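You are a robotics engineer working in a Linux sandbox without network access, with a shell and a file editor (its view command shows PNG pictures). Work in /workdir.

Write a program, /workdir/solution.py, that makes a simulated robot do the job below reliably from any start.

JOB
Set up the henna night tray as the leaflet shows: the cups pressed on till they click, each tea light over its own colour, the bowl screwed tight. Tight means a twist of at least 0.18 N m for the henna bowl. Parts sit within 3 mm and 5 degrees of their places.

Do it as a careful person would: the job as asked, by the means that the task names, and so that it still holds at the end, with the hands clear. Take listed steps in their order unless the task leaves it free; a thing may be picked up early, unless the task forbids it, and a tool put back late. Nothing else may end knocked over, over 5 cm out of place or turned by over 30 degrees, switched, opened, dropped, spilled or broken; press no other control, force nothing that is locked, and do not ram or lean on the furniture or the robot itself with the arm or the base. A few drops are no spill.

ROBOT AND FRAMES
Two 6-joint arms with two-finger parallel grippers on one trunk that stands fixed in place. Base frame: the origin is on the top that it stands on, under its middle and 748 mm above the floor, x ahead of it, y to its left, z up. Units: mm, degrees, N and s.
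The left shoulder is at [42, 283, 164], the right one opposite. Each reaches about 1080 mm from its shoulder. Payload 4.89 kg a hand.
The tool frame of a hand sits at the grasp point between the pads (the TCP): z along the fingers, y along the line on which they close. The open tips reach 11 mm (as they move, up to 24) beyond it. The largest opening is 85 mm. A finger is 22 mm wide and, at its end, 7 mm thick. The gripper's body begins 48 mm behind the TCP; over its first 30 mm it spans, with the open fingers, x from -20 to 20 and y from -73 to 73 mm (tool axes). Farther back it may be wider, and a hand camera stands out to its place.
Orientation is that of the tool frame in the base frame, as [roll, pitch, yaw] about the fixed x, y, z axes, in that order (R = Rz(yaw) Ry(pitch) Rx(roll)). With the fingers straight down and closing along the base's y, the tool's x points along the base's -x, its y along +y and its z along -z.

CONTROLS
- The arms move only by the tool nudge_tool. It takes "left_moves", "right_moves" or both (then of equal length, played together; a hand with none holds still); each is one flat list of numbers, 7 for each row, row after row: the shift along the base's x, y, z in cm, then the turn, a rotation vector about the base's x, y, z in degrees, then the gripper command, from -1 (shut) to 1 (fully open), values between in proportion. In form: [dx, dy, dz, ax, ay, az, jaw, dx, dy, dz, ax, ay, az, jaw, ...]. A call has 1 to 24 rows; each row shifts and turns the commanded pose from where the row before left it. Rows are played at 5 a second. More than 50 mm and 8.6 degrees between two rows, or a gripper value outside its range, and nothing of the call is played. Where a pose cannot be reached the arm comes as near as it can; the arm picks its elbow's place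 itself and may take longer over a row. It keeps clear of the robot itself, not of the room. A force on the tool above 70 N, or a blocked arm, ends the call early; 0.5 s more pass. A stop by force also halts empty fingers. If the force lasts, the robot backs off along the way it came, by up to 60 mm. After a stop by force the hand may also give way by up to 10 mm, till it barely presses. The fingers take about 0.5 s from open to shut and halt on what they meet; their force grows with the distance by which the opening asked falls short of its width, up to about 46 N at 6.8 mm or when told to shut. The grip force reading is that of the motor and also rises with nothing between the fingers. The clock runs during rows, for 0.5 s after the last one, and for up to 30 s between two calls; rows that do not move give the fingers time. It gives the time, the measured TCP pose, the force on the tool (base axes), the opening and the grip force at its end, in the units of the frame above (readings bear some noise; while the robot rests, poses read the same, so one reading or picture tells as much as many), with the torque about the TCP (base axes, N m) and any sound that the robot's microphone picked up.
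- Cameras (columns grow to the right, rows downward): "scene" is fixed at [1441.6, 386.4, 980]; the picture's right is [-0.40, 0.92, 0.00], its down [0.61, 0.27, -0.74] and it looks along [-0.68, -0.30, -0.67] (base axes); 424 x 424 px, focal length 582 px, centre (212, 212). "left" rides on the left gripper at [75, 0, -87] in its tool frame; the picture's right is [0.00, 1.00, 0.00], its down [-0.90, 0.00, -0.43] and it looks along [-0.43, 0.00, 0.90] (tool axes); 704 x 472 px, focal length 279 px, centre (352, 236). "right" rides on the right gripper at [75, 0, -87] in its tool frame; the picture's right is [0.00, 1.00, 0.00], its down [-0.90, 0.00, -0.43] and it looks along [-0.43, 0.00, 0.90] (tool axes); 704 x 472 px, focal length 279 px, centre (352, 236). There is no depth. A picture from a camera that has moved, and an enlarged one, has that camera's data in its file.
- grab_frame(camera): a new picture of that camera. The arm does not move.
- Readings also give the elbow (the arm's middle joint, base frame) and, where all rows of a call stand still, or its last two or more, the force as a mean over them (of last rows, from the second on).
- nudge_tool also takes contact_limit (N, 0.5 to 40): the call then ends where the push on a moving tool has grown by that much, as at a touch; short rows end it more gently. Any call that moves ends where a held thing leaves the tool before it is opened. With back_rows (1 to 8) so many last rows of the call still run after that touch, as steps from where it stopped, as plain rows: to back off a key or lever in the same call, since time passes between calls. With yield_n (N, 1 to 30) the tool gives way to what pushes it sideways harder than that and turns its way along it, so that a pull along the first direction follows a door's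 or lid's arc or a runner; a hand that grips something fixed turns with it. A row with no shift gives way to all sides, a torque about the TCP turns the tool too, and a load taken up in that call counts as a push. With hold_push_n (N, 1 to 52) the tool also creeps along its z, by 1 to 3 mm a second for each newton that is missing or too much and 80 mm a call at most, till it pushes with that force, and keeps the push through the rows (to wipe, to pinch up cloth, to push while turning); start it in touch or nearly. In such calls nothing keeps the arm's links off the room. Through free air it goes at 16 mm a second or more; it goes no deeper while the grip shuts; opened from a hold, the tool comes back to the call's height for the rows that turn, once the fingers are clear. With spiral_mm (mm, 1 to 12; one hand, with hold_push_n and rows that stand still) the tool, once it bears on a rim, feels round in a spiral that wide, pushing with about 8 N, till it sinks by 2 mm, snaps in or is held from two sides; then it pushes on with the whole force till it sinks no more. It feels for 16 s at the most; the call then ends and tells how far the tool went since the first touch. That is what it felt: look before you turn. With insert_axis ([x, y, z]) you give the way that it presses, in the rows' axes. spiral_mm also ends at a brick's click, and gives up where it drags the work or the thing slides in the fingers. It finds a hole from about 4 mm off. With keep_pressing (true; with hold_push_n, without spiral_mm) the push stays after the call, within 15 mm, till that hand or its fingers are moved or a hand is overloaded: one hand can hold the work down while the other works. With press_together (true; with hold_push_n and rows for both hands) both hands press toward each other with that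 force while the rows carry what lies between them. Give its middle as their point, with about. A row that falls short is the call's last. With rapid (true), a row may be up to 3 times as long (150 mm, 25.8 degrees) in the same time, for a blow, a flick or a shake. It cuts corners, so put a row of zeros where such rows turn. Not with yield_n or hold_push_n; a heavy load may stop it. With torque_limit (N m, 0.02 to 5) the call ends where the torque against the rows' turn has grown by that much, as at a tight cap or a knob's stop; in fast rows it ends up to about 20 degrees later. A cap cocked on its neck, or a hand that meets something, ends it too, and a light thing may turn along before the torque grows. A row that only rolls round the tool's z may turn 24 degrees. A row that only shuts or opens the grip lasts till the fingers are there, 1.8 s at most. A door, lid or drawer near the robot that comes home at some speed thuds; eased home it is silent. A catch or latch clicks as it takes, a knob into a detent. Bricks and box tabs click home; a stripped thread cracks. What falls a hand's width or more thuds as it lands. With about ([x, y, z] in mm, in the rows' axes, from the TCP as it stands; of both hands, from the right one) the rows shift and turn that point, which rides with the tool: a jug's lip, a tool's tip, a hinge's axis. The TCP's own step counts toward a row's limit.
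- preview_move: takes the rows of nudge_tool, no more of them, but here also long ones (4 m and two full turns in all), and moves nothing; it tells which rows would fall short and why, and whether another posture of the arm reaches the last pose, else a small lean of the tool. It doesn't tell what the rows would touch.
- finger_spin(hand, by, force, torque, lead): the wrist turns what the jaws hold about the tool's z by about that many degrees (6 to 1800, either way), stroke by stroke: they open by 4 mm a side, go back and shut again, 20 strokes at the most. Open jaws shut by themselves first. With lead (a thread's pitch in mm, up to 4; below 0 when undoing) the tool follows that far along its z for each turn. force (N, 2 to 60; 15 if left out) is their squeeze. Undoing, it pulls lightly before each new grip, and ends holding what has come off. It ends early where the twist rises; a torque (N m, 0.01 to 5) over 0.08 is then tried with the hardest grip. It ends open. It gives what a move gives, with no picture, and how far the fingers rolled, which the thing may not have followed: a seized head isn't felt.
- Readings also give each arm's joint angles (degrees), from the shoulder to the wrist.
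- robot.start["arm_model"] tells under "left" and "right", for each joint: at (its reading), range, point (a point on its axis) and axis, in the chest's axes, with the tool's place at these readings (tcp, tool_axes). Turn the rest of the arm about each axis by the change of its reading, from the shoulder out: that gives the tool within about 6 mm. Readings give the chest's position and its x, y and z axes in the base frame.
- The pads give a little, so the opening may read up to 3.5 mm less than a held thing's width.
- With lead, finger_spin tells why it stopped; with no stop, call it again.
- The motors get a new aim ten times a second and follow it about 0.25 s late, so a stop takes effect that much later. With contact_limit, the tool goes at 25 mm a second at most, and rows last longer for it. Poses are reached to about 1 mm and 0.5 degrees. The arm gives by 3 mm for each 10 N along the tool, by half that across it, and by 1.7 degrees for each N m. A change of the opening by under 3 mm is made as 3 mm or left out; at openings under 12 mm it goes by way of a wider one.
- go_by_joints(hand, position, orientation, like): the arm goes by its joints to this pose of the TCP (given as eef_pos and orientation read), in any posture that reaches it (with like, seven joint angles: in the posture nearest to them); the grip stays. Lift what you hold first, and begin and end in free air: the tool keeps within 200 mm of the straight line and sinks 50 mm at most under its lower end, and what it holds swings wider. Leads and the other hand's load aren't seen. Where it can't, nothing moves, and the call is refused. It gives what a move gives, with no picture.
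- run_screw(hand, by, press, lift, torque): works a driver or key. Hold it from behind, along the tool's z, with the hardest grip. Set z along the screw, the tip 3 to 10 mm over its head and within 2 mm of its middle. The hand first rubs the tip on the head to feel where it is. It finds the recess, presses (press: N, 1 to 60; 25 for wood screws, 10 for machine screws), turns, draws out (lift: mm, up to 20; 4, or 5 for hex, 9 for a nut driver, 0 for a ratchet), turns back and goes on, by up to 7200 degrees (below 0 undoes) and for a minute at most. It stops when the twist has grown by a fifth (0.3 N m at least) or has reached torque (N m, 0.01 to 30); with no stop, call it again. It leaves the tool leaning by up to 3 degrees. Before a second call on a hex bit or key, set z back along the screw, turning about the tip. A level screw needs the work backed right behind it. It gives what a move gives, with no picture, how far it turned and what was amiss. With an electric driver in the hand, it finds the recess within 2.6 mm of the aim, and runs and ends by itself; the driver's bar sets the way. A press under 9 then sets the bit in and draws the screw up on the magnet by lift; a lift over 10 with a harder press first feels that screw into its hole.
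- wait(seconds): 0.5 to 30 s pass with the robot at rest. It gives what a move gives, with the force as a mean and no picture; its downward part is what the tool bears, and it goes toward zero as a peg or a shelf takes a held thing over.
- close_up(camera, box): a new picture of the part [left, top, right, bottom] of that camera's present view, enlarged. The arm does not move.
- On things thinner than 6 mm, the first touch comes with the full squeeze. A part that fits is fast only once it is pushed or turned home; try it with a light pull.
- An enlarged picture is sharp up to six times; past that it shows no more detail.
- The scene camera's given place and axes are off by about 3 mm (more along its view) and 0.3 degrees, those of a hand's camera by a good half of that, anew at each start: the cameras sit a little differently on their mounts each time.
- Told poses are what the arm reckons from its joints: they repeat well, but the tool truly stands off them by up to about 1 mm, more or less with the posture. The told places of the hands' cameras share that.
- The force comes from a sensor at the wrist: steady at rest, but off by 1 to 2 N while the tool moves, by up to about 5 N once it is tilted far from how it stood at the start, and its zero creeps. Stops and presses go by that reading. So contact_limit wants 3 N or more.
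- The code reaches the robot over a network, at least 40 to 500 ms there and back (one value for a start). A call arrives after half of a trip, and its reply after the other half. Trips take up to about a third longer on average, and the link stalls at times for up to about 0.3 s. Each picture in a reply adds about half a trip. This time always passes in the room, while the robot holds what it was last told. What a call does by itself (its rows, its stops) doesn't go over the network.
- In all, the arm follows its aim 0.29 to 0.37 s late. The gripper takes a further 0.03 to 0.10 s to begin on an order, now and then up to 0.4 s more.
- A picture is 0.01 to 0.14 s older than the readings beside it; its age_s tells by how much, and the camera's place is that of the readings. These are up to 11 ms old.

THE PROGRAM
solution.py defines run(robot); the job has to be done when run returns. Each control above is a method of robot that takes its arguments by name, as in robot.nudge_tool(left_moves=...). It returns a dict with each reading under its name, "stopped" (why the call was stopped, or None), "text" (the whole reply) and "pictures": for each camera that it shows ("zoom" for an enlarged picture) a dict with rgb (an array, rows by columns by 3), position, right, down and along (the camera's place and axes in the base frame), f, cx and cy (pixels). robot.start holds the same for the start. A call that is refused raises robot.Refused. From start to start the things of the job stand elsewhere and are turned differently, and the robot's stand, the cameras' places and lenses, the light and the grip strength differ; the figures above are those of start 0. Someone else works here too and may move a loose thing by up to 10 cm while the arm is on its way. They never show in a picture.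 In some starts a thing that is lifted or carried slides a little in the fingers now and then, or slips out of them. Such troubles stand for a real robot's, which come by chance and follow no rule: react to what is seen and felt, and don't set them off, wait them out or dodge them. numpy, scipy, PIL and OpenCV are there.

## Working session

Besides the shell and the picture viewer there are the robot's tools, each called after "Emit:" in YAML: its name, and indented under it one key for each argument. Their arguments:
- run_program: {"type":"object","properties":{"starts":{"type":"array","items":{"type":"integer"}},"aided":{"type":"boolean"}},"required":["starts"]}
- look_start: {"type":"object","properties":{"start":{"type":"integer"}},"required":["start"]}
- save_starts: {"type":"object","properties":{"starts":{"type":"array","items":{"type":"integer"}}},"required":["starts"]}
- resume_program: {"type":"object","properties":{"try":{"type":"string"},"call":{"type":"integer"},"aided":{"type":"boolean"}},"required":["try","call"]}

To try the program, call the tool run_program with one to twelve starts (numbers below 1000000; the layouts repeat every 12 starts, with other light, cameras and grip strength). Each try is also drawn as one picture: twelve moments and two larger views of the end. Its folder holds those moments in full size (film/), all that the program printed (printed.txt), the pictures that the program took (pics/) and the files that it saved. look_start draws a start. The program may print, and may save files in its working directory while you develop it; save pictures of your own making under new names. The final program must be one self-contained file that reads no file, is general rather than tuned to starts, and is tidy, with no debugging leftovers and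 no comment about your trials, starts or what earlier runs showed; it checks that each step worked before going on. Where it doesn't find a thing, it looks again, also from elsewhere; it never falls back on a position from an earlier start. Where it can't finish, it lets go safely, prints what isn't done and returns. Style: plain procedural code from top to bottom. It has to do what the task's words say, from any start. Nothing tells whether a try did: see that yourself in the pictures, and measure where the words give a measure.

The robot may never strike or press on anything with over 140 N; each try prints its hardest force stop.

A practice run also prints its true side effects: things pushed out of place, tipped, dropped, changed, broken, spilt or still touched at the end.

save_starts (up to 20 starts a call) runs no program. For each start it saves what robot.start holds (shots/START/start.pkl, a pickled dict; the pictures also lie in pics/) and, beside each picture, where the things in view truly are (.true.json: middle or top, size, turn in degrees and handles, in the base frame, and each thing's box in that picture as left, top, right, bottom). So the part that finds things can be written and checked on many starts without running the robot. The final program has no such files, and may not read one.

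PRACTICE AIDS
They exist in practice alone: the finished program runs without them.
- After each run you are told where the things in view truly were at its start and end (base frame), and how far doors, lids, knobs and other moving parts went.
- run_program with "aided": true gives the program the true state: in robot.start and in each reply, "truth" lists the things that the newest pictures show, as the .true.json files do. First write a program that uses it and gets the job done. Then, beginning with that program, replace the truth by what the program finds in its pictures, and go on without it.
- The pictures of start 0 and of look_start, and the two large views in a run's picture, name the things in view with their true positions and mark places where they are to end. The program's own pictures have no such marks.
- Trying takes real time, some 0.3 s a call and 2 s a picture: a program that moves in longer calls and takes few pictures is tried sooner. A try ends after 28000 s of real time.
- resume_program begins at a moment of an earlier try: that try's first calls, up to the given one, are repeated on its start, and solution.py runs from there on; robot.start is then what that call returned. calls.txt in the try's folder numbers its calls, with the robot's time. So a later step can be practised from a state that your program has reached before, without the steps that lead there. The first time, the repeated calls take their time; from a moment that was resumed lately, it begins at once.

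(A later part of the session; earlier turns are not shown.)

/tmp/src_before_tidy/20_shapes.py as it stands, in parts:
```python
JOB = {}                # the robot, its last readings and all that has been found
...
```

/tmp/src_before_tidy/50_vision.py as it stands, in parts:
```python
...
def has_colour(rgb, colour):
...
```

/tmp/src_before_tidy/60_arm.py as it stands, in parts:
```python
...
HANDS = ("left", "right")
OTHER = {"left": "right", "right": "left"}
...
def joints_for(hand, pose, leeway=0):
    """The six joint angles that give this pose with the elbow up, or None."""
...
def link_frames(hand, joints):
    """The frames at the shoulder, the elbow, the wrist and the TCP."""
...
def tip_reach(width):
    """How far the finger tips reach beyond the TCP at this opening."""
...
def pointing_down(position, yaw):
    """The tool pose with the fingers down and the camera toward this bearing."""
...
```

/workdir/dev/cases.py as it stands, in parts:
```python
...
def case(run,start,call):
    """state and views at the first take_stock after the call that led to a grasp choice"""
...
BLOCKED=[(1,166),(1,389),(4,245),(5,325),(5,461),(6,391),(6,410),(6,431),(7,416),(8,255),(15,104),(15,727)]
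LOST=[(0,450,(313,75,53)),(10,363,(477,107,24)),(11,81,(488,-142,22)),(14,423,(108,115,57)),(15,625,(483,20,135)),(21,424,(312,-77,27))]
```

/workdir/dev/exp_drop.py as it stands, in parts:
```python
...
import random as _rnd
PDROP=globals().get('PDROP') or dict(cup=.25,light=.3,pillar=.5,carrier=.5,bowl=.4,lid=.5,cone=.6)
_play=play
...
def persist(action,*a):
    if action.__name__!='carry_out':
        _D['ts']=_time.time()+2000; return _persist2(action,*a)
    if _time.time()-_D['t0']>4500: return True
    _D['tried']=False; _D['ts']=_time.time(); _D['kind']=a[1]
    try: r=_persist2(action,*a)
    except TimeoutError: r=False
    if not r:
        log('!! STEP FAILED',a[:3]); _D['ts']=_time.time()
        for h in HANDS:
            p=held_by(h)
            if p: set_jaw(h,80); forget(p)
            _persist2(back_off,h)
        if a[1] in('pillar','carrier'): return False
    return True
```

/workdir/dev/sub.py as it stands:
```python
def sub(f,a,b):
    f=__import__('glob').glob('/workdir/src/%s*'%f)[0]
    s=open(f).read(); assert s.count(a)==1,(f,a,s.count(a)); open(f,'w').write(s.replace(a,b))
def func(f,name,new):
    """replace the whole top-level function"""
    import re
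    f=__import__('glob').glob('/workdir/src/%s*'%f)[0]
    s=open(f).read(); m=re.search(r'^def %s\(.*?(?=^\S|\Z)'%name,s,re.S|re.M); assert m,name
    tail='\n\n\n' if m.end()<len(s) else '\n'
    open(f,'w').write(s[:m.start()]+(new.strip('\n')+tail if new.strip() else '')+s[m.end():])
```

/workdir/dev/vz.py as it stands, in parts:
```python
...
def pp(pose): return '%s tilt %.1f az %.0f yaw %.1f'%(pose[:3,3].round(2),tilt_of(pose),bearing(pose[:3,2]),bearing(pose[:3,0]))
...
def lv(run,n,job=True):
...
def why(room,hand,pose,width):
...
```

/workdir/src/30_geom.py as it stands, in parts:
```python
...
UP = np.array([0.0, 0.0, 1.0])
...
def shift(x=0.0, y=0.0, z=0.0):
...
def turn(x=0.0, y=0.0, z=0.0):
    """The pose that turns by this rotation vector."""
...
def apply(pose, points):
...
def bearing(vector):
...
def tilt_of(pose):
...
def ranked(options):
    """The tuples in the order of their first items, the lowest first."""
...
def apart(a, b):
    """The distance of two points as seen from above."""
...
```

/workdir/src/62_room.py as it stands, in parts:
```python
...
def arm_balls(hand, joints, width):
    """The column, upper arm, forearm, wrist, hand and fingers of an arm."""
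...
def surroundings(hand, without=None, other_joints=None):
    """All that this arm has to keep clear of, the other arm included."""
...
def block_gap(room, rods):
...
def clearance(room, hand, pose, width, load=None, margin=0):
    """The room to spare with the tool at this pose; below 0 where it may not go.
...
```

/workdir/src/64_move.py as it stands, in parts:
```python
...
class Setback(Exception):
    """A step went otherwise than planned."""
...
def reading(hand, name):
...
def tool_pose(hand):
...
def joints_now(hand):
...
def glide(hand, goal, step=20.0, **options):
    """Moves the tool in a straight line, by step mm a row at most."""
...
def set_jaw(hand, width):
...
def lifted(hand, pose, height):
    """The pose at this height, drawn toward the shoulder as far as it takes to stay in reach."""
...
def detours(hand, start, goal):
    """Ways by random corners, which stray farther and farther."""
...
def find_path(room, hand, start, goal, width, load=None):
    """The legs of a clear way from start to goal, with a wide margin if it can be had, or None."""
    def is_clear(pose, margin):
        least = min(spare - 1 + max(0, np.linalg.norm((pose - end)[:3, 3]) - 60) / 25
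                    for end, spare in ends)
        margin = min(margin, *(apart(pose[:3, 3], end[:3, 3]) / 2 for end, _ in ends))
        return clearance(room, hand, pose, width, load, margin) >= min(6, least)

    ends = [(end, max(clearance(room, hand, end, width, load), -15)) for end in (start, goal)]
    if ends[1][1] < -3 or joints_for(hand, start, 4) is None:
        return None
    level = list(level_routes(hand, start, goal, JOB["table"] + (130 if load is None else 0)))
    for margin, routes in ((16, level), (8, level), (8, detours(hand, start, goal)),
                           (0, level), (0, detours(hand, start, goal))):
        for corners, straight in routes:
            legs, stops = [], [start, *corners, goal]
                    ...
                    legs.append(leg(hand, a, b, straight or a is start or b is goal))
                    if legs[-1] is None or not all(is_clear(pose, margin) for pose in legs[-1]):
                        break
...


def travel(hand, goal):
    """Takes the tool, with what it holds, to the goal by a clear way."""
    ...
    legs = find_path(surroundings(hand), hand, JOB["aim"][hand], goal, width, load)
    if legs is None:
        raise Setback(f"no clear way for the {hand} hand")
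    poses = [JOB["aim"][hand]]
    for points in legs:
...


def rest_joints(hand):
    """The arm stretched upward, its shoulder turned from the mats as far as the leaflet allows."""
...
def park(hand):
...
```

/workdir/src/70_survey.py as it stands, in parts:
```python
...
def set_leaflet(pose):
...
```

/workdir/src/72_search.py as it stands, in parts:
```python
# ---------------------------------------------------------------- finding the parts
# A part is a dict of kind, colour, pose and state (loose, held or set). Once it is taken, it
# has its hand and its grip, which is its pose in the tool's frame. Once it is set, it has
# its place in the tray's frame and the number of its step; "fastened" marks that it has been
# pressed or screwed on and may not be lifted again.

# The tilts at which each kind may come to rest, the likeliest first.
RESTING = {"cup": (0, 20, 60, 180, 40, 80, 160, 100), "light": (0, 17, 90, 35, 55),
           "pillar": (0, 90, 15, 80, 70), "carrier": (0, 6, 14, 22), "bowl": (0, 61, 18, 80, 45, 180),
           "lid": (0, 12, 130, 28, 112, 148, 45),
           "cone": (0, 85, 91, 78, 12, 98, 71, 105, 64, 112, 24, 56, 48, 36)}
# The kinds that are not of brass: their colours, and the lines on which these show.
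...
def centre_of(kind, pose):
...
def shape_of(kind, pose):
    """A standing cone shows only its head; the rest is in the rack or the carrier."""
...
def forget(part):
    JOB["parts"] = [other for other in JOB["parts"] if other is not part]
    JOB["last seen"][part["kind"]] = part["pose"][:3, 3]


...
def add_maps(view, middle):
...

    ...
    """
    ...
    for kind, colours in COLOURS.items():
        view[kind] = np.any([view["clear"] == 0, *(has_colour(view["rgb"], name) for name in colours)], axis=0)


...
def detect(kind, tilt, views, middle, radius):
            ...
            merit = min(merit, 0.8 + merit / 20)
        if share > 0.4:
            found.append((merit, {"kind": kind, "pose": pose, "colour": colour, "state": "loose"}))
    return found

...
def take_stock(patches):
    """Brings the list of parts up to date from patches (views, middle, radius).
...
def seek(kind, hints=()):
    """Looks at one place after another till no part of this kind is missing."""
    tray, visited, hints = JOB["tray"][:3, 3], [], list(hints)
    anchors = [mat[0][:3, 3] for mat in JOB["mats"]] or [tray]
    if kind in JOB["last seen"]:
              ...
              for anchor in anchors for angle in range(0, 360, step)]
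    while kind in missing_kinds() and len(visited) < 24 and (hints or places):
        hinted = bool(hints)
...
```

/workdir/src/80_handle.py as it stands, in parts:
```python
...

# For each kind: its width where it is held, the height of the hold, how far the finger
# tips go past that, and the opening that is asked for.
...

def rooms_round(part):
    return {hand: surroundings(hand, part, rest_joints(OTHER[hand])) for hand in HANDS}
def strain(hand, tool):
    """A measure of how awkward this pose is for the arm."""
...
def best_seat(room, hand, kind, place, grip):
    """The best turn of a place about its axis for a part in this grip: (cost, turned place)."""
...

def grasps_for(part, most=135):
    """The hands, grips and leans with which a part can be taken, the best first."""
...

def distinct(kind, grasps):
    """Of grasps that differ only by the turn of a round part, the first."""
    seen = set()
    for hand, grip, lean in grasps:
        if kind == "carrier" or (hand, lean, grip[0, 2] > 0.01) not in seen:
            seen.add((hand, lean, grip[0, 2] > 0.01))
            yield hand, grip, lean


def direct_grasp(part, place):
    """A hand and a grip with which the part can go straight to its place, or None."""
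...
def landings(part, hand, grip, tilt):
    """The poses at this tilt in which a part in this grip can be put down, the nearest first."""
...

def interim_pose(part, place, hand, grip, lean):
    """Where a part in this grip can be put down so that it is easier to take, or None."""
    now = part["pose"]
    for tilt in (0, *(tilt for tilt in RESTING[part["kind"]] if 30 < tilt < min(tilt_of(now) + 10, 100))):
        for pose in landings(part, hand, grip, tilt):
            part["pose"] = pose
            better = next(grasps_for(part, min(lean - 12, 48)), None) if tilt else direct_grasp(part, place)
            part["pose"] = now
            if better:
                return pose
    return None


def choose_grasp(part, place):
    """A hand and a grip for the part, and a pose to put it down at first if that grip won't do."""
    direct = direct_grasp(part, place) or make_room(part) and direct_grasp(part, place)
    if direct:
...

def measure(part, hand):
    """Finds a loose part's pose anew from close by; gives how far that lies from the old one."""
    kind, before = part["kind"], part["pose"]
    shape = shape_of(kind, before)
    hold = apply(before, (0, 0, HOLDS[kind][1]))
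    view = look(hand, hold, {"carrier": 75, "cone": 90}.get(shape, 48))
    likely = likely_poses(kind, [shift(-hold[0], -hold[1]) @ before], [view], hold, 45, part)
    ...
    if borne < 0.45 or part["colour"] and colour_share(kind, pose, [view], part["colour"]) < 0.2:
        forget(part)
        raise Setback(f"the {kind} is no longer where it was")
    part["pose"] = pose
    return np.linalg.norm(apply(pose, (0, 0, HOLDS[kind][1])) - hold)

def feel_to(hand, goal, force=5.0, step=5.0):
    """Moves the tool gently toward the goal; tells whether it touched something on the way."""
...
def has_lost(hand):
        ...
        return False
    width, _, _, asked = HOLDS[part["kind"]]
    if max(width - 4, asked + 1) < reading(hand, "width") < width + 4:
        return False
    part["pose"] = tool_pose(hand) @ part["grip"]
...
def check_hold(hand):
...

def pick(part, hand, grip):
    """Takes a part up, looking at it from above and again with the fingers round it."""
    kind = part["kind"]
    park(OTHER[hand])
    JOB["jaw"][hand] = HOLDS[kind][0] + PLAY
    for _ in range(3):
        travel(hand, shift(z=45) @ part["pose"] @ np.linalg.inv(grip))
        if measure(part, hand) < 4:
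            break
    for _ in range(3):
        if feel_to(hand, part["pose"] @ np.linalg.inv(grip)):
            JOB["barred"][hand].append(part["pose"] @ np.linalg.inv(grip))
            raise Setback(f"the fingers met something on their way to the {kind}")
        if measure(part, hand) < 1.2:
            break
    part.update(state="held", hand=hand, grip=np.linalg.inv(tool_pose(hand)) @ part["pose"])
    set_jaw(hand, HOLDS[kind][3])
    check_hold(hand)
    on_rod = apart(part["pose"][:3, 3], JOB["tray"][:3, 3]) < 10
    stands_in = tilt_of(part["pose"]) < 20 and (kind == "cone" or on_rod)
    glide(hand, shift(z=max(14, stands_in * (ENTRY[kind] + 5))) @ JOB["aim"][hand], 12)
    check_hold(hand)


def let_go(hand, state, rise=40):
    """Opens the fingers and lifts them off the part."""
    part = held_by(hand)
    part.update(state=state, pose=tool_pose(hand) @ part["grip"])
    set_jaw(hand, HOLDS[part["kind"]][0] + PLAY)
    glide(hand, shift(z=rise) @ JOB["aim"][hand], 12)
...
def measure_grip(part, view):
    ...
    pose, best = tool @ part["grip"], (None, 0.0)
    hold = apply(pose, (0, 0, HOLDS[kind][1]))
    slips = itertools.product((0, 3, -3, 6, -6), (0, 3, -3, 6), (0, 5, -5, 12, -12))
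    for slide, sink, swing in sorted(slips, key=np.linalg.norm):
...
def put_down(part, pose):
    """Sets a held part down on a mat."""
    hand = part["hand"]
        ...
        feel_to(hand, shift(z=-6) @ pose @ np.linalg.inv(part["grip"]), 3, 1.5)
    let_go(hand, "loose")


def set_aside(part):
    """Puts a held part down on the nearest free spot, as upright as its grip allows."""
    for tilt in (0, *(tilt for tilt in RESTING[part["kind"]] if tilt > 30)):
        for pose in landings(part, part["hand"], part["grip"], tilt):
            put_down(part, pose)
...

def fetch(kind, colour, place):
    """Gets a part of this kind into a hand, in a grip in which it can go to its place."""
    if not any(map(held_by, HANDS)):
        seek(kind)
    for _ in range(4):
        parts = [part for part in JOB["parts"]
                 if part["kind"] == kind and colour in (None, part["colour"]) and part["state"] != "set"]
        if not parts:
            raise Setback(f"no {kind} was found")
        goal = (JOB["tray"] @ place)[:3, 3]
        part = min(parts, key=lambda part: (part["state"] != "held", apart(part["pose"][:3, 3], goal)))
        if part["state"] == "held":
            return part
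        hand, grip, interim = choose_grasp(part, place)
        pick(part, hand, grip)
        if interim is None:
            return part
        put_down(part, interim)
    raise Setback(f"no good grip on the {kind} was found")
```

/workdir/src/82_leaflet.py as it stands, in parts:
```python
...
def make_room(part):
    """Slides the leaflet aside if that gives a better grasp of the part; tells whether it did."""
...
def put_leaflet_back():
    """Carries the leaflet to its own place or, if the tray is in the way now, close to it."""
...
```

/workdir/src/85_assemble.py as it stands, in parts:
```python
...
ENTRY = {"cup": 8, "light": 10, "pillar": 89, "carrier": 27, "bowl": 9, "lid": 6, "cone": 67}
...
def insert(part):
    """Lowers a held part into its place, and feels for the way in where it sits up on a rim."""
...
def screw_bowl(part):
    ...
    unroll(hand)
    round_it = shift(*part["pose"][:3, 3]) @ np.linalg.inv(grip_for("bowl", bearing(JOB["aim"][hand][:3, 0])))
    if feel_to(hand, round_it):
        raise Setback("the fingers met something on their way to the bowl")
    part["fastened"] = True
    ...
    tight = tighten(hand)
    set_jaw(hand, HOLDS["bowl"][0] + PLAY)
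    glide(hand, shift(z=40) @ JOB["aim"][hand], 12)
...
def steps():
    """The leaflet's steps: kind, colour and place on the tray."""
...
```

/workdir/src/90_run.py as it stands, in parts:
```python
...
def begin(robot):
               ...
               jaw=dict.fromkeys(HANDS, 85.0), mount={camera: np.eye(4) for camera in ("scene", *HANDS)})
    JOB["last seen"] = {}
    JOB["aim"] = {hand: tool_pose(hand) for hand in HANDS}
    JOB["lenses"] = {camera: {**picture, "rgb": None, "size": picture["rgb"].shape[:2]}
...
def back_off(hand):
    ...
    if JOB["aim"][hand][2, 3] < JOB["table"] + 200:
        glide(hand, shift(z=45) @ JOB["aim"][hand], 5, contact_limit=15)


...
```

```bash
cd /workdir && cat > /tmp/d1.py <<'EOF'
from vz import *
import time
def setrest(h):
    j=rest_joints(h); T=link_frames(h,j)[3]; r=dict(JOB['reading']); r[h+'_joint angles']=np.insert(j,2,0); JOB['reading']=r; JOB['aim'][h]=T
def diag(h,goal,w):
    room=surroundings(h); st=JOB['aim'][h]
    print(h,'start',joints_for(h,st,4),why(room,h,st,w),'goal',joints_for(h,goal),why(room,h,goal,w))
    print([ (round(j[0]),why(room,h,link_frames(h,j)[3],w)) for j in np.linspace(joints_for(h,st,4),joints_for(h,goal),12)])
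    t=time.time(); print(find_path(room,h,st,goal,w) is not None,time.time()-t)
v=lv((24,'1'),81); JOB['barred']={h:[] for h in HANDS}; L=JOB['leaflet']; print('leaflet',pp(L),pp(JOB['leaflet home']))
v=lv((24,'1'),80); JOB['barred']={h:[] for h in HANDS}; print(pp(JOB['leaflet'])); set_leaflet(L); setrest('right')
p=[p for p in JOB['parts'] if p['kind']=='bowl'][0]; h,g=direct_grasp(p,shift(z=80))
diag('left',shift(z=45)@p['pose']@np.linalg.inv(g),73)
room=surroundings('left')
for lift in (-40,-30,-20,-10,0,10,20,30,40): print(lift,[round(block_gap(room,arm_balls('left',(pan,lift,30,20,90,0),0)[1])) for pan in range(-60,70,10)])
v=lv((24,'15'),275); JOB['barred']={h:[] for h in HANDS}
diag('right',link_frames('right',rest_joints('right'))[3],85); print(joints_now('left'))
EOF
./py /tmp/d1.py; grep -E 'nudge_ r' runs/024_start15/log.txt | tail -3 | cut -c1-200;  grep -E 'leaflet' runs/024_start15/log.txt | cut -c1-150 | head -5
```

```text
leaflet [292.73  23.12  -6.86] tilt 0.2 az -174 yaw 90.8 [276.78 125.27  -7.9 ] tilt 0.0 az 46 yaw 90.4
[293.8   18.03  -7.9 ] tilt 0.0 az 0 yaw 90.6
left start [17.56 -9.94 29.92 19.84 89.94 -0.08] (62.2, 'pf') goal [-37.44  40.72  82.19  68.19  59.15  20.62] (7.5, 'up')
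[(18, (62.2, 'pf')), (13, (69.6, 'pf')), (8, (57.5, 'up')), (3, (40.9, 'up')), (-2, (25.6, 'up')), (-7, (15.0, 'up')), (-12, (11.9, 'up')), (-17, (14.6, 'up')), (-22, (11.0, 'up')), (-27, (6.6, 'up')), (-32, (5.3, 'up')), (-37, (7.5, 'up'))]
False 15.691355228424072
-40 [-5, -2, 4, 6, 14, 31, 53, 76, 100, 103, 103, 103, 103]
-30 [17, 8, 5, 6, 14, 31, 53, 76, 100, 103, 103, 103, 103]
-20 [39, 21, 10, 6, 14, 31, 53, 76, 100, 103, 103, 103, 103]
-10 [47, 25, 10, 6, 14, 31, 52, 76, 100, 103, 103, 103, 103]
0 [47, 25, 10, 6, 14, 23, 40, 62, 86, 103, 103, 103, 103]
10 [47, 25, 10, 6, 14, 16, 27, 46, 69, 93, 103, 103, 103]
20 [47, 25, 10, 6, 14, 10, 14, 29, 51, 72, 96, 103, 103]
30 [47, 25, 10, 6, 14, 10, 4, 13, 26, 47, 72, 96, 103]
40 [47, 25, 10, 6, 14, 11, -1, -6, 1, 20, 43, 70, 99]
right start [ 46.96  58.28  24.75  82.96  90.04 106.9 ] (59.1, 'up') goal [ 22. -10.  30.  20.  90.   0.] (62.3, 'pf')
[(47, (59.1, 'up')), (45, (69.6, 'pf')), (42, (69.6, 'pf')), (40, (69.6, 'pf')), (38, (69.6, 'pf')), (36, (69.6, 'pf')), (33, (69.6, 'pf')), (31, (69.6, 'pf')), (29, (69.6, 'pf')), (27, (69.6, 'pf')), (24, (69.6, 'pf')), (22, (62.3, 'pf'))]
True 0.06740474700927734
[ 21.  -10.2  30.2  20.1  89.9  -0.5]
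[750 v272 1697s r3571]    . nudge_ r 8  [542.5, 203.5, 193.2] [179.8, -0.2, 179.8] F [1.3, -0.5, -0.4] Mz 0.01 w 85.2 0.1 
[752 v273 1700s r3574]    . nudge_ r 11  [542.7, 292.5, 192.6] [-179.8, 0.2, 120.2] F [0.5, -0.1, -0.4] Mz 0.01 w 85.2 0.1 
[755 v275 1733s r3660]    . nudge_ r 10 {'contact_limit': 15} [542.9, 293.2, 238.0] [-179.8, 0.2, 120.3] F [0.7, 0.3, -0.5] Mz 0.02 w 85.2 0.2 
[577 v196 1040s r1844] = measure_leaflet (left) -> 3.67 borne 0.72 
[586 v198 1052s r1860] = measure_leaflet (left) -> 3.82 borne 0.62 
[755 v275 1733s r3764] > put_leaflet_back ()
[755 v275 1733s r3765] !! put_leaflet_back Setback('no clear way for the right hand') 
[755 v275 1733s r3765] > put_leaflet_back ()
```

```bash
cd /workdir && cat > /tmp/e7.py <<'EOF'
from sub import *
sub('72','''        view[kind] = np.any([view["clear"] == 0, *(has_colour(view["rgb"], name) for name in colours)], axis=0)
''','''        masks = [has_colour(view["rgb"], colour) for colour in colours]
        view[kind] = np.any([*masks, view["clear"] == 0], axis=0)
''')
sub('72','''           "lid": (0, 12, 130, 28, 112, 148, 45),
           "cone": (0, 85, 91, 78, 12, 98, 71, 105, 64, 112, 24, 56, 48, 36)}''','''           "lid": (0, 12, 130, 30, 112, 148), "cone": (0, 85, 93, 14, 102, 76, 111, 26, 64, 50, 38)}''')
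sub('72','''    JOB["last seen"][part["kind"]] = part["pose"][:3, 3]
''','''    JOB["last seen"][part["kind"]] = centre_of(part["kind"], part["pose"])
    JOB["searched"][part["kind"]] = []
''')
sub('72','''        if share > 0.4:
''','''        merit -= 0.15 * sum(np.linalg.norm(centre_of(kind, pose) - place) < 8 for place in JOB["refuted"])
        if share > 0.4:
''')
sub('72','''    tray, visited, hints = JOB["tray"][:3, 3], [], list(hints)
''','''    tray, visited, hints = JOB["tray"][:3, 3], JOB["searched"].setdefault(kind, []), list(hints)
''')
sub('72','len(visited) < 24','len(visited) < 40')
sub('90','''    JOB["last seen"] = {}
''','''    JOB.update({"last seen": {}, "searched": {}, "refuted": []})
''')
sub('90','''        glide(hand, shift(z=45) @ JOB["aim"][hand], 5, contact_limit=15)
''','''        glide(hand, lifted(hand, JOB["aim"][hand], JOB["aim"][hand][2, 3] + 45), 5, contact_limit=15)
''')
sub('64','def is_clear(pose, margin):','def is_clear(pose, margin, enough):')
sub('64','>= min(6, least)','>= min(enough, least)')
sub('64','''    for margin, routes in ((16, level), (8, level), (8, detours(hand, start, goal)),
                           (0, level), (0, detours(hand, start, goal))):
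''','''    for *demands, routes in ((16, 6, level), (8, 6, level), (8, 6, detours(hand, start, goal)),
                             (0, 6, level), (4, 2, level), (4, 2, detours(hand, start, goal))):
''')
sub('64','is_clear(pose, margin) for','is_clear(pose, *demands) for')
sub('64','''    if legs is None:
        raise''','''    if legs is None:
        JOB["barred"][hand].append(goal)
        raise''')
s=open('/workdir/src/80_handle.py').read()
a=s.index('# For each kind: its width'); b=s.index('def rooms_round')
s=s[:a]+'''# The ways to hold each kind, the usual one first: the part's width there, the height, how far
# the finger tips go past that, and the least and the most that the tool may lean from the axis.
HOLDS = {"cup": [(48.5, 19, 6, 0, 108), (32, 1, 5, 120, 168)],
         "light": [(38, 11.5, 3.5, 0, 96)],
         "pillar": [(33, 60, 9, 0, 108), (26, 31, 6, 60, 108), (33, 2, 6, 60, 120)],
         "carrier": [(28, 12, 5.5, 0, 24)],
         "bowl": [(55, 31, 7, 0, 168)],
         "lid": [(15, 28, 4.5, 0, 24), (57, 6.5, 5, 24, 132)],
         "cone": [(23, 103, 8, 0, 108), (23, 103, 3, 36, 108), (20, 85, 3, 48, 108), (15.5, 60, 3, 60, 120)]}
SQUEEZE = {"light": 4, "cone": 3.5}     # the fingers close by no more than this on the soft kinds
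PLAY = 18                               # by this much the open fingers are wider than the part
# The tilts at which each kind may be put down, the best first.
LANDINGS = {"cup": (0, 25, 60, 85), "light": (0, 25, 50), "pillar": (0, 90), "carrier": (0,),
            "bowl": (0, 61, 85), "lid": (0, 25, 50), "cone": (85, 45)}


def grip_for(hold, yaw, lean=0):
    """A part's pose in the tool's frame, when the tool leans from its axis about the line of closing."""
    width, height, depth, _, _ = hold
    tool = pointing_down((0, 0, height), yaw) @ turn(y=lean) @ shift(z=depth - tip_reach(width))
    return np.linalg.inv(tool)


def hold_of(kind, grip):
    """The part's width and the height at which it is held in this grip."""
    return min(HOLDS[kind], key=lambda hold: np.linalg.norm(apply(grip, hold[1] * UP) - 17 * UP))[:2]


def width_in(kind, grip):
    return hold_of(kind, grip)[0]


def spare_room(room, hand, kind, pose, grip, rises=(0, 45), play=PLAY):
    """The least clearance of the hand at a part with this pose, shut and open, and above it."""
    tool, width = pose @ np.linalg.inv(grip), width_in(kind, grip)
    spare = clearance(room, hand, tool, width)
    if spare < 0:
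        return spare
    return min(spare, *(clearance(room, hand, shift(z=rise) @ tool, width + play) for rise in rises))


'''+s[b:]
open('/workdir/src/80_handle.py','w').write(s)
func('80','grasps_for','''
def grasps_for(part, most=168, least_spare=0):
    """The hands, grips and leans with which a part can be taken, the best first."""
    kind, rooms = part["kind"], rooms_round(part)
    rises = (0, 45, 75) if shape_of(kind, part["pose"]) == "cone head" else (0, 45)
    yaws = range(0, 360, 45 if kind == "carrier" else 15)      # the carrier's hub has flats
    for lean in range(0, most + 1, 12):
        options, holds = [], [hold for hold in HOLDS[kind] if hold[3] <= lean <= hold[4]]
        for hold, hand, yaw, side in itertools.product(holds, HANDS, yaws, (1, -1) if lean else (1,)):
            grip = grip_for(hold, yaw, side * lean)
            spare = spare_room(rooms[hand], hand, kind, part["pose"], grip, rises, part["play"])
            if spare > least_spare:
                tool = part["pose"] @ np.linalg.inv(grip)
                cost = strain(hand, tool) + 8 / (1 + spare) + 5 * abs(tool[2, 1]) - tool[2, 0]
                options.append((cost + 3 * (kind == "carrier" and yaw % 90 > 0) + holds.index(hold), hand, grip))
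        for _, hand, grip in ranked(options):
            yield hand, grip, lean
''')
func('80','distinct','''
def distinct(kind, grasps):
    """Of grasps that differ only by the turn of a round part, the first."""
    seen = set()
    for hand, grip, lean in grasps:
        traits = hand, lean, grip[0, 2] > 0.01, hold_of(kind, grip)
        if kind == "carrier" or traits not in seen:
            seen.add(traits)
            yield hand, grip, lean
''')
func('80','direct_grasp','''
def direct_grasp(part, place, more_lean=0, least_spare=0):
    """A hand and a grip with which the part can go straight to its place, or None."""
    kind, rooms = part["kind"], rooms_round(part)
    grasps = distinct(kind, grasps_for(part, 60 * (kind == "cone") + more_lean, least_spare))
    return next(((hand, grip) for hand, grip, _ in grasps
                 if best_seat(rooms[hand], hand, kind, place, grip)[0] < np.inf), None)
''')
func('80','interim_pose','''
def interim_pose(part, place, hand, grip, lean):
    """Where a part in this grip can be put down so that it is easier to take, or None."""
    kind, now = part["kind"], part["pose"]
    for tilt in (tilt for tilt in LANDINGS[kind] if tilt < tilt_of(now) + 12):
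        for pose in itertools.islice(landings(part, hand, grip, tilt), 45):
            part["pose"] = pose
            if tilt == 0 or kind == "cone":
                better = direct_grasp(part, place, least_spare=3 * (tilt == 0))
            else:
                better = next(grasps_for(part, min(lean - 12, 48)), None)
            part["pose"] = now
            if better:
                return pose
    return None
''')
func('80','choose_grasp','''
def choose_grasp(parts, place):
    """The first of the parts that can be taken, a hand and a grip for it, and a pose to put it
    down at first if that grip won't do. Where it is cramped, the fingers open less widely."""
    for play, part in itertools.product((PLAY, PLAY / 2), parts):
        part["play"] = play
        direct = direct_grasp(part, place) or make_room(part) and direct_grasp(part, place)
        if direct:
            return part, *direct, None
        for hand, grip, lean in distinct(part["kind"], grasps_for(part)):
            interim = interim_pose(part, place, hand, grip, lean)
            if interim is not None:
                return part, hand, grip, interim
        direct = direct_grasp(part, place, 36)
        if direct:
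            return part, *direct, None
    raise Setback(f"the {parts[0]['kind']} cannot be taken where it lies")
''')
sub('72','''{"kind": kind, "pose": pose, "colour": colour, "state": "loose"}''','''dict(kind=kind, pose=pose, colour=colour, state="loose", play=PLAY)''')
sub('72','''# A part is a dict of kind, colour, pose and state (loose, held or set). Once it is taken, it
# has its hand and its grip, which is its pose in the tool's frame. Once it is set, it has
# its place in the tray's frame and the number of its step; "fastened" marks that it has been
# pressed or screwed on and may not be lifted again.
''','''# A part is a dict of kind, colour, pose, state (loose, held or set) and the fingers' play round it.
# Once it is taken, it has its hand and its grip, which is its pose in the tool's frame. Once it is
# set, it has its place in the tray's frame and the number of its step; "fastened" marks that it has
# been pressed or screwed on and may not be lifted again.
''')
sub('80','def measure(part, hand):\n    """Finds a loose part\'s pose anew from close by; gives how far that lies from the old one."""','def measure(part, hand, height):\n    """Finds a loose part\'s pose anew from close by; gives how far off it was at this height."""')
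sub('80','''    hold = apply(before, (0, 0, HOLDS[kind][1]))
''','''    hold = apply(before, height * UP)
''')
sub('80','''        forget(part)
        raise Setback(f"the {kind} is no longer''','''        forget(part)
        JOB["refuted"].append(centre_of(kind, before))
        raise Setback(f"the {kind} is no longer''')
sub('80','np.linalg.norm(apply(pose, (0, 0, HOLDS[kind][1])) - hold)','np.linalg.norm(apply(pose, height * UP) - hold)')
sub('80','''    width, _, _, asked = HOLDS[part["kind"]]
    if max(width - 4, asked + 1) < reading(hand, "width") < width + 4:
''','''    if 1 - SQUEEZE.get(part["kind"], 5) < reading(hand, "width") - width_in(part["kind"], part["grip"]) < 4:
''')
func('80','pick','''
def pick(part, hand, grip):
    """Takes a part up, looking at it from above and again with the fingers round it."""
    kind = part["kind"]
    width, height = hold_of(kind, grip)
    park(OTHER[hand])
    JOB["jaw"][hand] = width + part["play"]
    for _ in range(3):
        travel(hand, shift(z=45) @ part["pose"] @ np.linalg.inv(grip))
        if measure(part, hand, height) < 4:
            break
    for _ in range(3):
        if feel_to(hand, part["pose"] @ np.linalg.inv(grip)):
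            JOB["barred"][hand].append(part["pose"] @ np.linalg.inv(grip))
            raise Setback(f"the fingers met something on their way to the {kind}")
        if measure(part, hand, height) < 1.2:
            break
    pose = part["pose"]
    part.update(state="held", hand=hand, grip=np.linalg.inv(tool_pose(hand)) @ pose)
    set_jaw(hand, width - SQUEEZE.get(kind, width))
    check_hold(hand)
    stands_in = tilt_of(pose) < 35 and (kind == "cone" or apart(pose[:3, 3], JOB["tray"][:3, 3]) < 10)
    way = pose[:3, 2] if stands_in and kind == "cone" and tilt_of(pose) > 6 else UP
    glide(hand, shift(*way * max(14, stands_in * (ENTRY[kind] + 5))) @ JOB["aim"][hand], 12)
    check_hold(hand)
''')
sub('80','set_jaw(hand, HOLDS[part["kind"]][0] + PLAY)','set_jaw(hand, width_in(part["kind"], part["grip"]) + PLAY)')
sub('80','''    hold = apply(pose, (0, 0, HOLDS[kind][1]))
''','''    hold = apply(pose, hold_of(kind, part["grip"])[1] * UP)
''')
sub('80','''    let_go(hand, "loose")
''','''    let_go(hand, "loose")
    if round(tilt_of(pose)) not in RESTING[part["kind"]][:3]:
        forget(part)
''')
sub('80','"""Sets a held part down on a mat."""','"""Sets a held part down on a mat; if it will tip from that pose, it has to be found anew."""')
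sub('80','''    for tilt in (0, *(tilt for tilt in RESTING[part["kind"]] if tilt > 30)):
''','''    for tilt in LANDINGS[part["kind"]]:
''')
func('80','fetch','''
def fetch(kind, colour, place):
    """Gets a part of this kind into a hand, in a grip in which it can go to its place."""
    for part in filter(None, map(held_by, HANDS)):
        return part
    for _ in range(4):
        seek(kind)
        parts = [part for part in JOB["parts"]
                 if part["kind"] == kind and colour in (None, part["colour"]) and part["state"] == "loose"]
        if not parts:
            raise Setback(f"no {kind} was found")
        parts.sort(key=lambda part: apart(part["pose"][:3, 3], (JOB["tray"] @ place)[:3, 3]))
        part, hand, grip, interim = choose_grasp(parts, place)
        pick(part, hand, grip)
        if interim is None:
            return part
        put_down(part, interim)
    raise Setback(f"no good grip on the {kind} was found")
''')
sub('85','''JOB["jaw"][hand] = HOLDS[kind][0] + PLAY''','''JOB["jaw"][hand] = width_in(kind, part["grip"]) + PLAY''')
sub('85','''    round_it = shift(*part["pose"][:3, 3]) @ np.linalg.inv(grip_for("bowl", bearing(JOB["aim"][hand][:3, 0])))
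    if feel_to(hand, round_it):
''','''    grip = grip_for(HOLDS["bowl"][0], bearing(JOB["aim"][hand][:3, 0]))
    if feel_to(hand, shift(*part["pose"][:3, 3]) @ np.linalg.inv(grip)):
''')
sub('85','set_jaw(hand, HOLDS["bowl"][0] + PLAY)','set_jaw(hand, width_in("bowl", grip) + PLAY)')
EOF
./py /tmp/e7.py; ./lint; cat dev/t_plan.py
```

```text
long 1390                 options.append((cost + 3 * (kind == "carrier
from vz import *
import time,os,vz
vz.LIMIT=int(os.environ.get('LIM',45))
def setj(h,j):
    JOB['reading']=dict(JOB['reading']); JOB['reading'][h+'_joint angles']=list(np.insert(j,2,0)); JOB['aim'][h]=link_frames(h,j)[3]
def go(h,goal,w,load=None):
    t=time.time(); L=find_path(surroundings(h),h,JOB['aim'][h],goal,w,load)
    if L is None and os.environ.get('DBG'):
        st=JOB['aim'][h]; print(h,pp(st),pp(goal),joints_for(h,st),joints_for(h,goal)); R=surroundings(h)
        for H in (max(st[2,3],goal[2,3])+20,300):
            S=[st,lifted(h,st,H),lifted(h,goal,H),goal]
            for a,b in zip(S,S[1:]):
                l=leg(h,a,b,a is st or b is goal); print(H,l and min((why(R,h,p,w),pp(p)) for p in l))
    if L is None: out.append('NOPATH(%.0f)'%clearance(surroundings(h),h,goal,w,load))
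    elif time.time()-t>3: out.append('slow%.0f'%(time.time()-t))
    elif load is not None and max(p[2,3] for l in L for p in l)>max(goal[2,3],JOB['aim'][h][2,3])+130: out.append('high%.0f'%max(p[2,3] for l in L for p in l))
    setj(h,joints_for(h,goal,5))
def slide(goals):
    for g in goals[:12]:
        r=leaflet_pinch(g)
        if r:
            h,pinch=r; c=shift(y=98); out.append('LEAF %s %s'%(h[0],difference(JOB['leaflet home']@c,g@c)[[0,1,5]].round()))
            go(OTHER[h],link_frames(OTHER[h],rest_joints(OTHER[h]))[3],85); go(h,JOB['leaflet']@pinch@shift(z=-50),45); set_leaflet(g); setj(h,joints_for(h,g@pinch@shift(z=-50))); return True
    if goals: out.append('NOPINCH')
vz.slide_leaflet=slide
for s in sys.argv[1:]:
    JOB.clear(); JOB.update(load('dev/job%s.pk'%s)); JOB['barred']={h:[] for h in HANDS}; JOB['last seen']={}; t0=time.time(); out=[]
    ck=[f for f in sorted(glob.glob('runs/0[2-9]*/ck_0.pk')+glob.glob('runs/018*/ck_0.pk')) if int(f.split('start')[1].split('/')[0])%12==int(s)%12]
    if s=='6': JOB['parts'][-1]['pose']=shift(311,420,JOB['table'])@turn(z=180)@resting_pose('bowl',61)
    if s=='5': JOB['parts'][-1]['pose']=shift(47,-235,JOB['table'])
    mark_rack(); JOB['fixtures'].pop('leaflet'); set_leaflet(JOB['leaflet']); JOB['leaflet home']=JOB['leaflet']
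    if ck: JOB.update(load(ck[-1])[0]); JOB['last seen']={}; out.append('ck')
    for kind,colour,place in steps():
      try:
        for k in range(3):
            goal=(JOB['tray']@place)[:3,3]
            part=min([p for p in JOB['parts'] if p['kind']==kind and colour in(None,p['colour']) and p['state']!='set'],key=lambda p:apart(p['pose'][:3,3],goal))
            h,grip,inter=choose_grasp(part,place); w=HOLDS[kind][0]; inv=np.linalg.inv(grip)
            out.append(kind[:2]+':'+h[0]+('' if inter is None and grip[2,2]<-.999 else '(%.0f>%s)'%(180-tilt_of(grip),None if inter is None else inter[:2,3].round())))
            go(OTHER[h],link_frames(OTHER[h],rest_joints(OTHER[h]))[3],85)
            go(h,shift(z=45)@part['pose']@inv,w+PLAY)
            setj(h,joints_for(h,shift(z=72 if kind=='cone' else 14)@part['pose']@inv)); part.update(state='held',hand=h,grip=grip)
            if inter is None: break
            go(h,shift(z=25)@inter@inv,w,load_balls(kind,grip)); part.update(state='loose',pose=inter); setj(h,joints_for(h,shift(z=40)@inter@inv))
        c,pl=best_seat(surroundings(h),h,kind,place,grip)
        if c>5: out.append('cost%.1f'%c)
        part['place']=pl; go(h,over(part,ENTRY[kind]+14),w,load_balls(kind,grip)); part.update(state='set',pose=JOB['tray']@pl); setj(h,joints_for(h,over(part,40)))
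      except Setback as e: out.append(repr(e))
    try: put_leaflet_back()
    except Setback as e: out.append(repr(e))
    print(s,'%.0fs'%(time.time()-t0),*out)
```

```bash
cd /workdir && cat > /tmp/e8.py <<'EOF'
from sub import *
sub('80','''                options.append((cost + 3 * (kind == "carrier" and yaw % 90 > 0) + holds.index(hold), hand, grip))
''','''                cost += holds.index(hold) + 3 * (kind == "carrier" and yaw % 90 > 0)
                options.append((cost, hand, grip))
''')
sub('80','(20, 85, 3, 48, 108), (15.5, 60, 3, 60, 120)','(21, 85, 3, 48, 108), (17, 60, 3, 60, 120)')
EOF
./py /tmp/e8.py; ./lint
python3 - <<'EOF'
s=open('dev/t_plan.py').read()
s=s.replace("h,grip,inter=choose_grasp(part,place); w=HOLDS[kind][0]","part,h,grip,inter=choose_grasp([part],place); w=width_in(kind,grip)")
s=s.replace("'(%.0f>%s)'%(180-tilt_of(grip),None if inter is None else inter[:2,3].round())","'(%.0f h%d p%d>%s)'%(180-tilt_of(grip),hold_of(kind,grip)[1],part['play'],None if inter is None else '%d,%d t%d'%(*inter[:2,3],round(tilt_of(inter))))")
a=s.index("for s in sys.argv[1:]:"); b=s.index("    for kind,colour,place in steps():"); c=s.index("    try: put_leaflet_back()")
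body=s[b:c].replace("    for kind,colour,place in steps():\n","def step(kind,colour,place):\n      for p in JOB['parts']: p.setdefault('play',PLAY)\n")
s=s[:a]+body+s[a:b].replace("for s in sys.argv[1:]:","for s in sys.argv[1:] if __name__=='__main__' else ():")+"    for a in steps(): step(*a)\n"+s[c:]
open('dev/t_plan.py','w').write(s)
EOF
cat > dev/t_blocked.py <<'EOF'
from cases import *
import t_plan,time
from multiprocessing import Pool
def one(x):
    s,c=x[:2]; p,vs,mid,rad=case(24,s,c); JOB.update(refuted=[],searched={},barred={h:[] for h in HANDS}); t_plan.out=out=[]; t0=time.time()
    if 'pose' not in p:
        n=len(JOB['parts']); take_stock([(vs,mid,rad)]); out.append('found %.0fs %s'%(time.time()-t0,[(q['kind'],round(tilt_of(q['pose']))) for q in JOB['parts'][n:]])); p=JOB['parts'][-1]
    k=p['kind']; done={q['step'] for q in JOB['parts'] if q['state']=='set'}
    place=[pl for i,(kk,_,pl) in enumerate(steps()) if kk==k and i not in done][0]
    p['colour']='x'; t_plan.step(k,'x',place)
    return '%d/%d %.0fs '%(s,c,time.time()-t0)+' '.join(out)
for r in Pool(2).imap(one,[x for x in BLOCKED+LOST if len(sys.argv)<2 or str(x[1]) in sys.argv]): print(r,flush=True)
EOF
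timeout 570 ./py dev/t_blocked.py
```

```text
1/166 3s li:r(12 h11 p18>486,-160 t0) li:r
1/389 12s Setback('the cone cannot be taken where it lies')
4/245 15s pi:r(84 h2 p9>614,314 t90) high192 pi:r(36 h60 p18>596,300 t0) pi:l
5/325 7s li:l(96 h6 p18>164,-51 t50) li:r(24 h28 p18>159,-53 t0) li:l
5/461 5s co:l(36 h103 p18>None) slow5
6/391 7s bo:r(120 h31 p18>518,260 t61) bo:r(48 h31 p18>514,270 t0) bo:r
6/410 16s li:l(120 h6 p18>454,-188 t50) slow8 li:r slow4
6/431 15s Setback('the cone cannot be taken where it lies')
7/416 2s co:r(60 h103 p18>None)
8/255 4s pi:r(60 h31 p18>578,198 t0) pi:l
15/104 9s cu:r(120 h1 p18>378,-172 t85) cu:r(24 h19 p18>378,-184 t0) cu:l
15/727 8s co:r(96 h60 p18>433,216 t85) co:l(48 h103 p18>None)
0/450 33s found 32s [('cone', 16)] co:r
10/363 21s found 16s [('cone', 101)] co:r(96 h60 p18>524,148 t85) co:l(36 h103 p18>None)
11/81 25s found 22s [('cup', 73)] cu:l(12 h19 p18>549,-158 t0) cu:r
14/423 14s found 13s [('cone', 85)] co:l(36 h103 p18>None)
15/625 11s found 9s [('light', 19)] li:l(24 h11 p18>414,-185 t0) li:l
21/424 46s found 46s [('cone', 109)] co:l(48 h85 p18>None)
```

```bash
cd /workdir && timeout 570 ./plan; echo "
def print(*a,**k):
    import builtins
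    if 'file' in k: builtins.print(*a,**k)" >> dev/exp_drop.py; sed -i 's/dict(cup=.25,light=.3,pillar=.5,carrier=.5,bowl=.4,lid=.5,cone=.6)/dict(cup=.2,light=.15,pillar=.5,carrier=.2,bowl=.5,lid=.7,cone=.65)/' dev/exp_drop.py; sed -i "s/if a\[1\] in('pillar','carrier')/if a[1] in('cup','pillar','carrier')/" dev/exp_drop.py; ./mk dev/hooks.py dev/exp_main.py dev/exp_drop.py
```

```text
0 25s ck ll ll ll ll pi:r(12 h60 p18>596,286 t0) rr bo:r(24 h31 p18>692,196 t0) rl ll l co:r(12 h103 p18>None)
1 26s ck ll rl rr rr LEAF l [ 18. -18. -12.] ll LEAF r [  18. -108.    0.] lr ll ll LEAF l [0. 0. 0.]
14 24s ck rl l LEAF r [18. 36.  4.] rr rr li:l(12 h11 p18>730,-174 t0) l pi:r(12 h60 p18>116,244 t0) rr bo:r(24 h31 p18>165,266 t0) rr rr rr LEAF r [0. 0. 0.]
4 35s ck ll cu:l(12 h19 p18>105,-230 t0) ll ll l li:l(12 h11 p18>213,-325 t0) l LEAF l [ 18. -18.   0.] ll bo:r(84 h31 p18>702,184 t61) bo:l(48 h31 p18>694,193 t0) rl ll ll LEAF l [0. 0. 0.]
5 10s ck ll l cu:l(48 h19 p18>101,-209 t0) ll ll ll lr ll ll l
6 28s ck ll rr rr rr LEAF l [  9. -18. -12.] ll LEAF l [0. 0. 0.] bo:r(48 h31 p18>464,303 t0) high202 rr rl r co:r(12 h103 p18>None)
7 39s ck LEAF l [9. 9. 0.] rl l cu:l(24 h19 p18>109,-233 t0) ll ll li:l(24 h11 p18>208,-321 t0) l pi:r(12 h60 p18>562,301 t0) rr bo:r(12 h31 p18>667,238 t0) rl rr r high333 co:r(12 h103 p18>None)
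8 24s ck ll cu:l(24 h19 p18>68,-222 t0) ll ll l li:r(36 h11 p18>193,-286 t0) slow6 lr l LEAF l [  9. -36.   0.] ll ll ll LEAF l [0. 0. 0.]
21 16s ck rl ll ll l li:l(36 h11 p18>170,-280 t0) ll l LEAF l [27.  0. -4.] ll ll ll LEAF l [0. 0. 0.]
10 22s ck ll LEAF l [ 0.  0. 20.] rr rr rr ll lr ll ll LEAF l [0. 0. 0.]
11 42s ck cu:l(12 h19 p18>453,-265 t0) rr cu:l(12 h19 p18>567,-318 t0) l cu:l(24 h19 p18>525,-329 t0) ll rl li:l(12 h11 p18>705,-200 t0) lr r bo:r(12 h31 p18>150,246 t0) rr rr rr
15 19s ck ll lr rl rr ll LEAF l [ 9.  0. -8.] lr rl ll LEAF l [0. 0. 0.]
2182 solution.py
```

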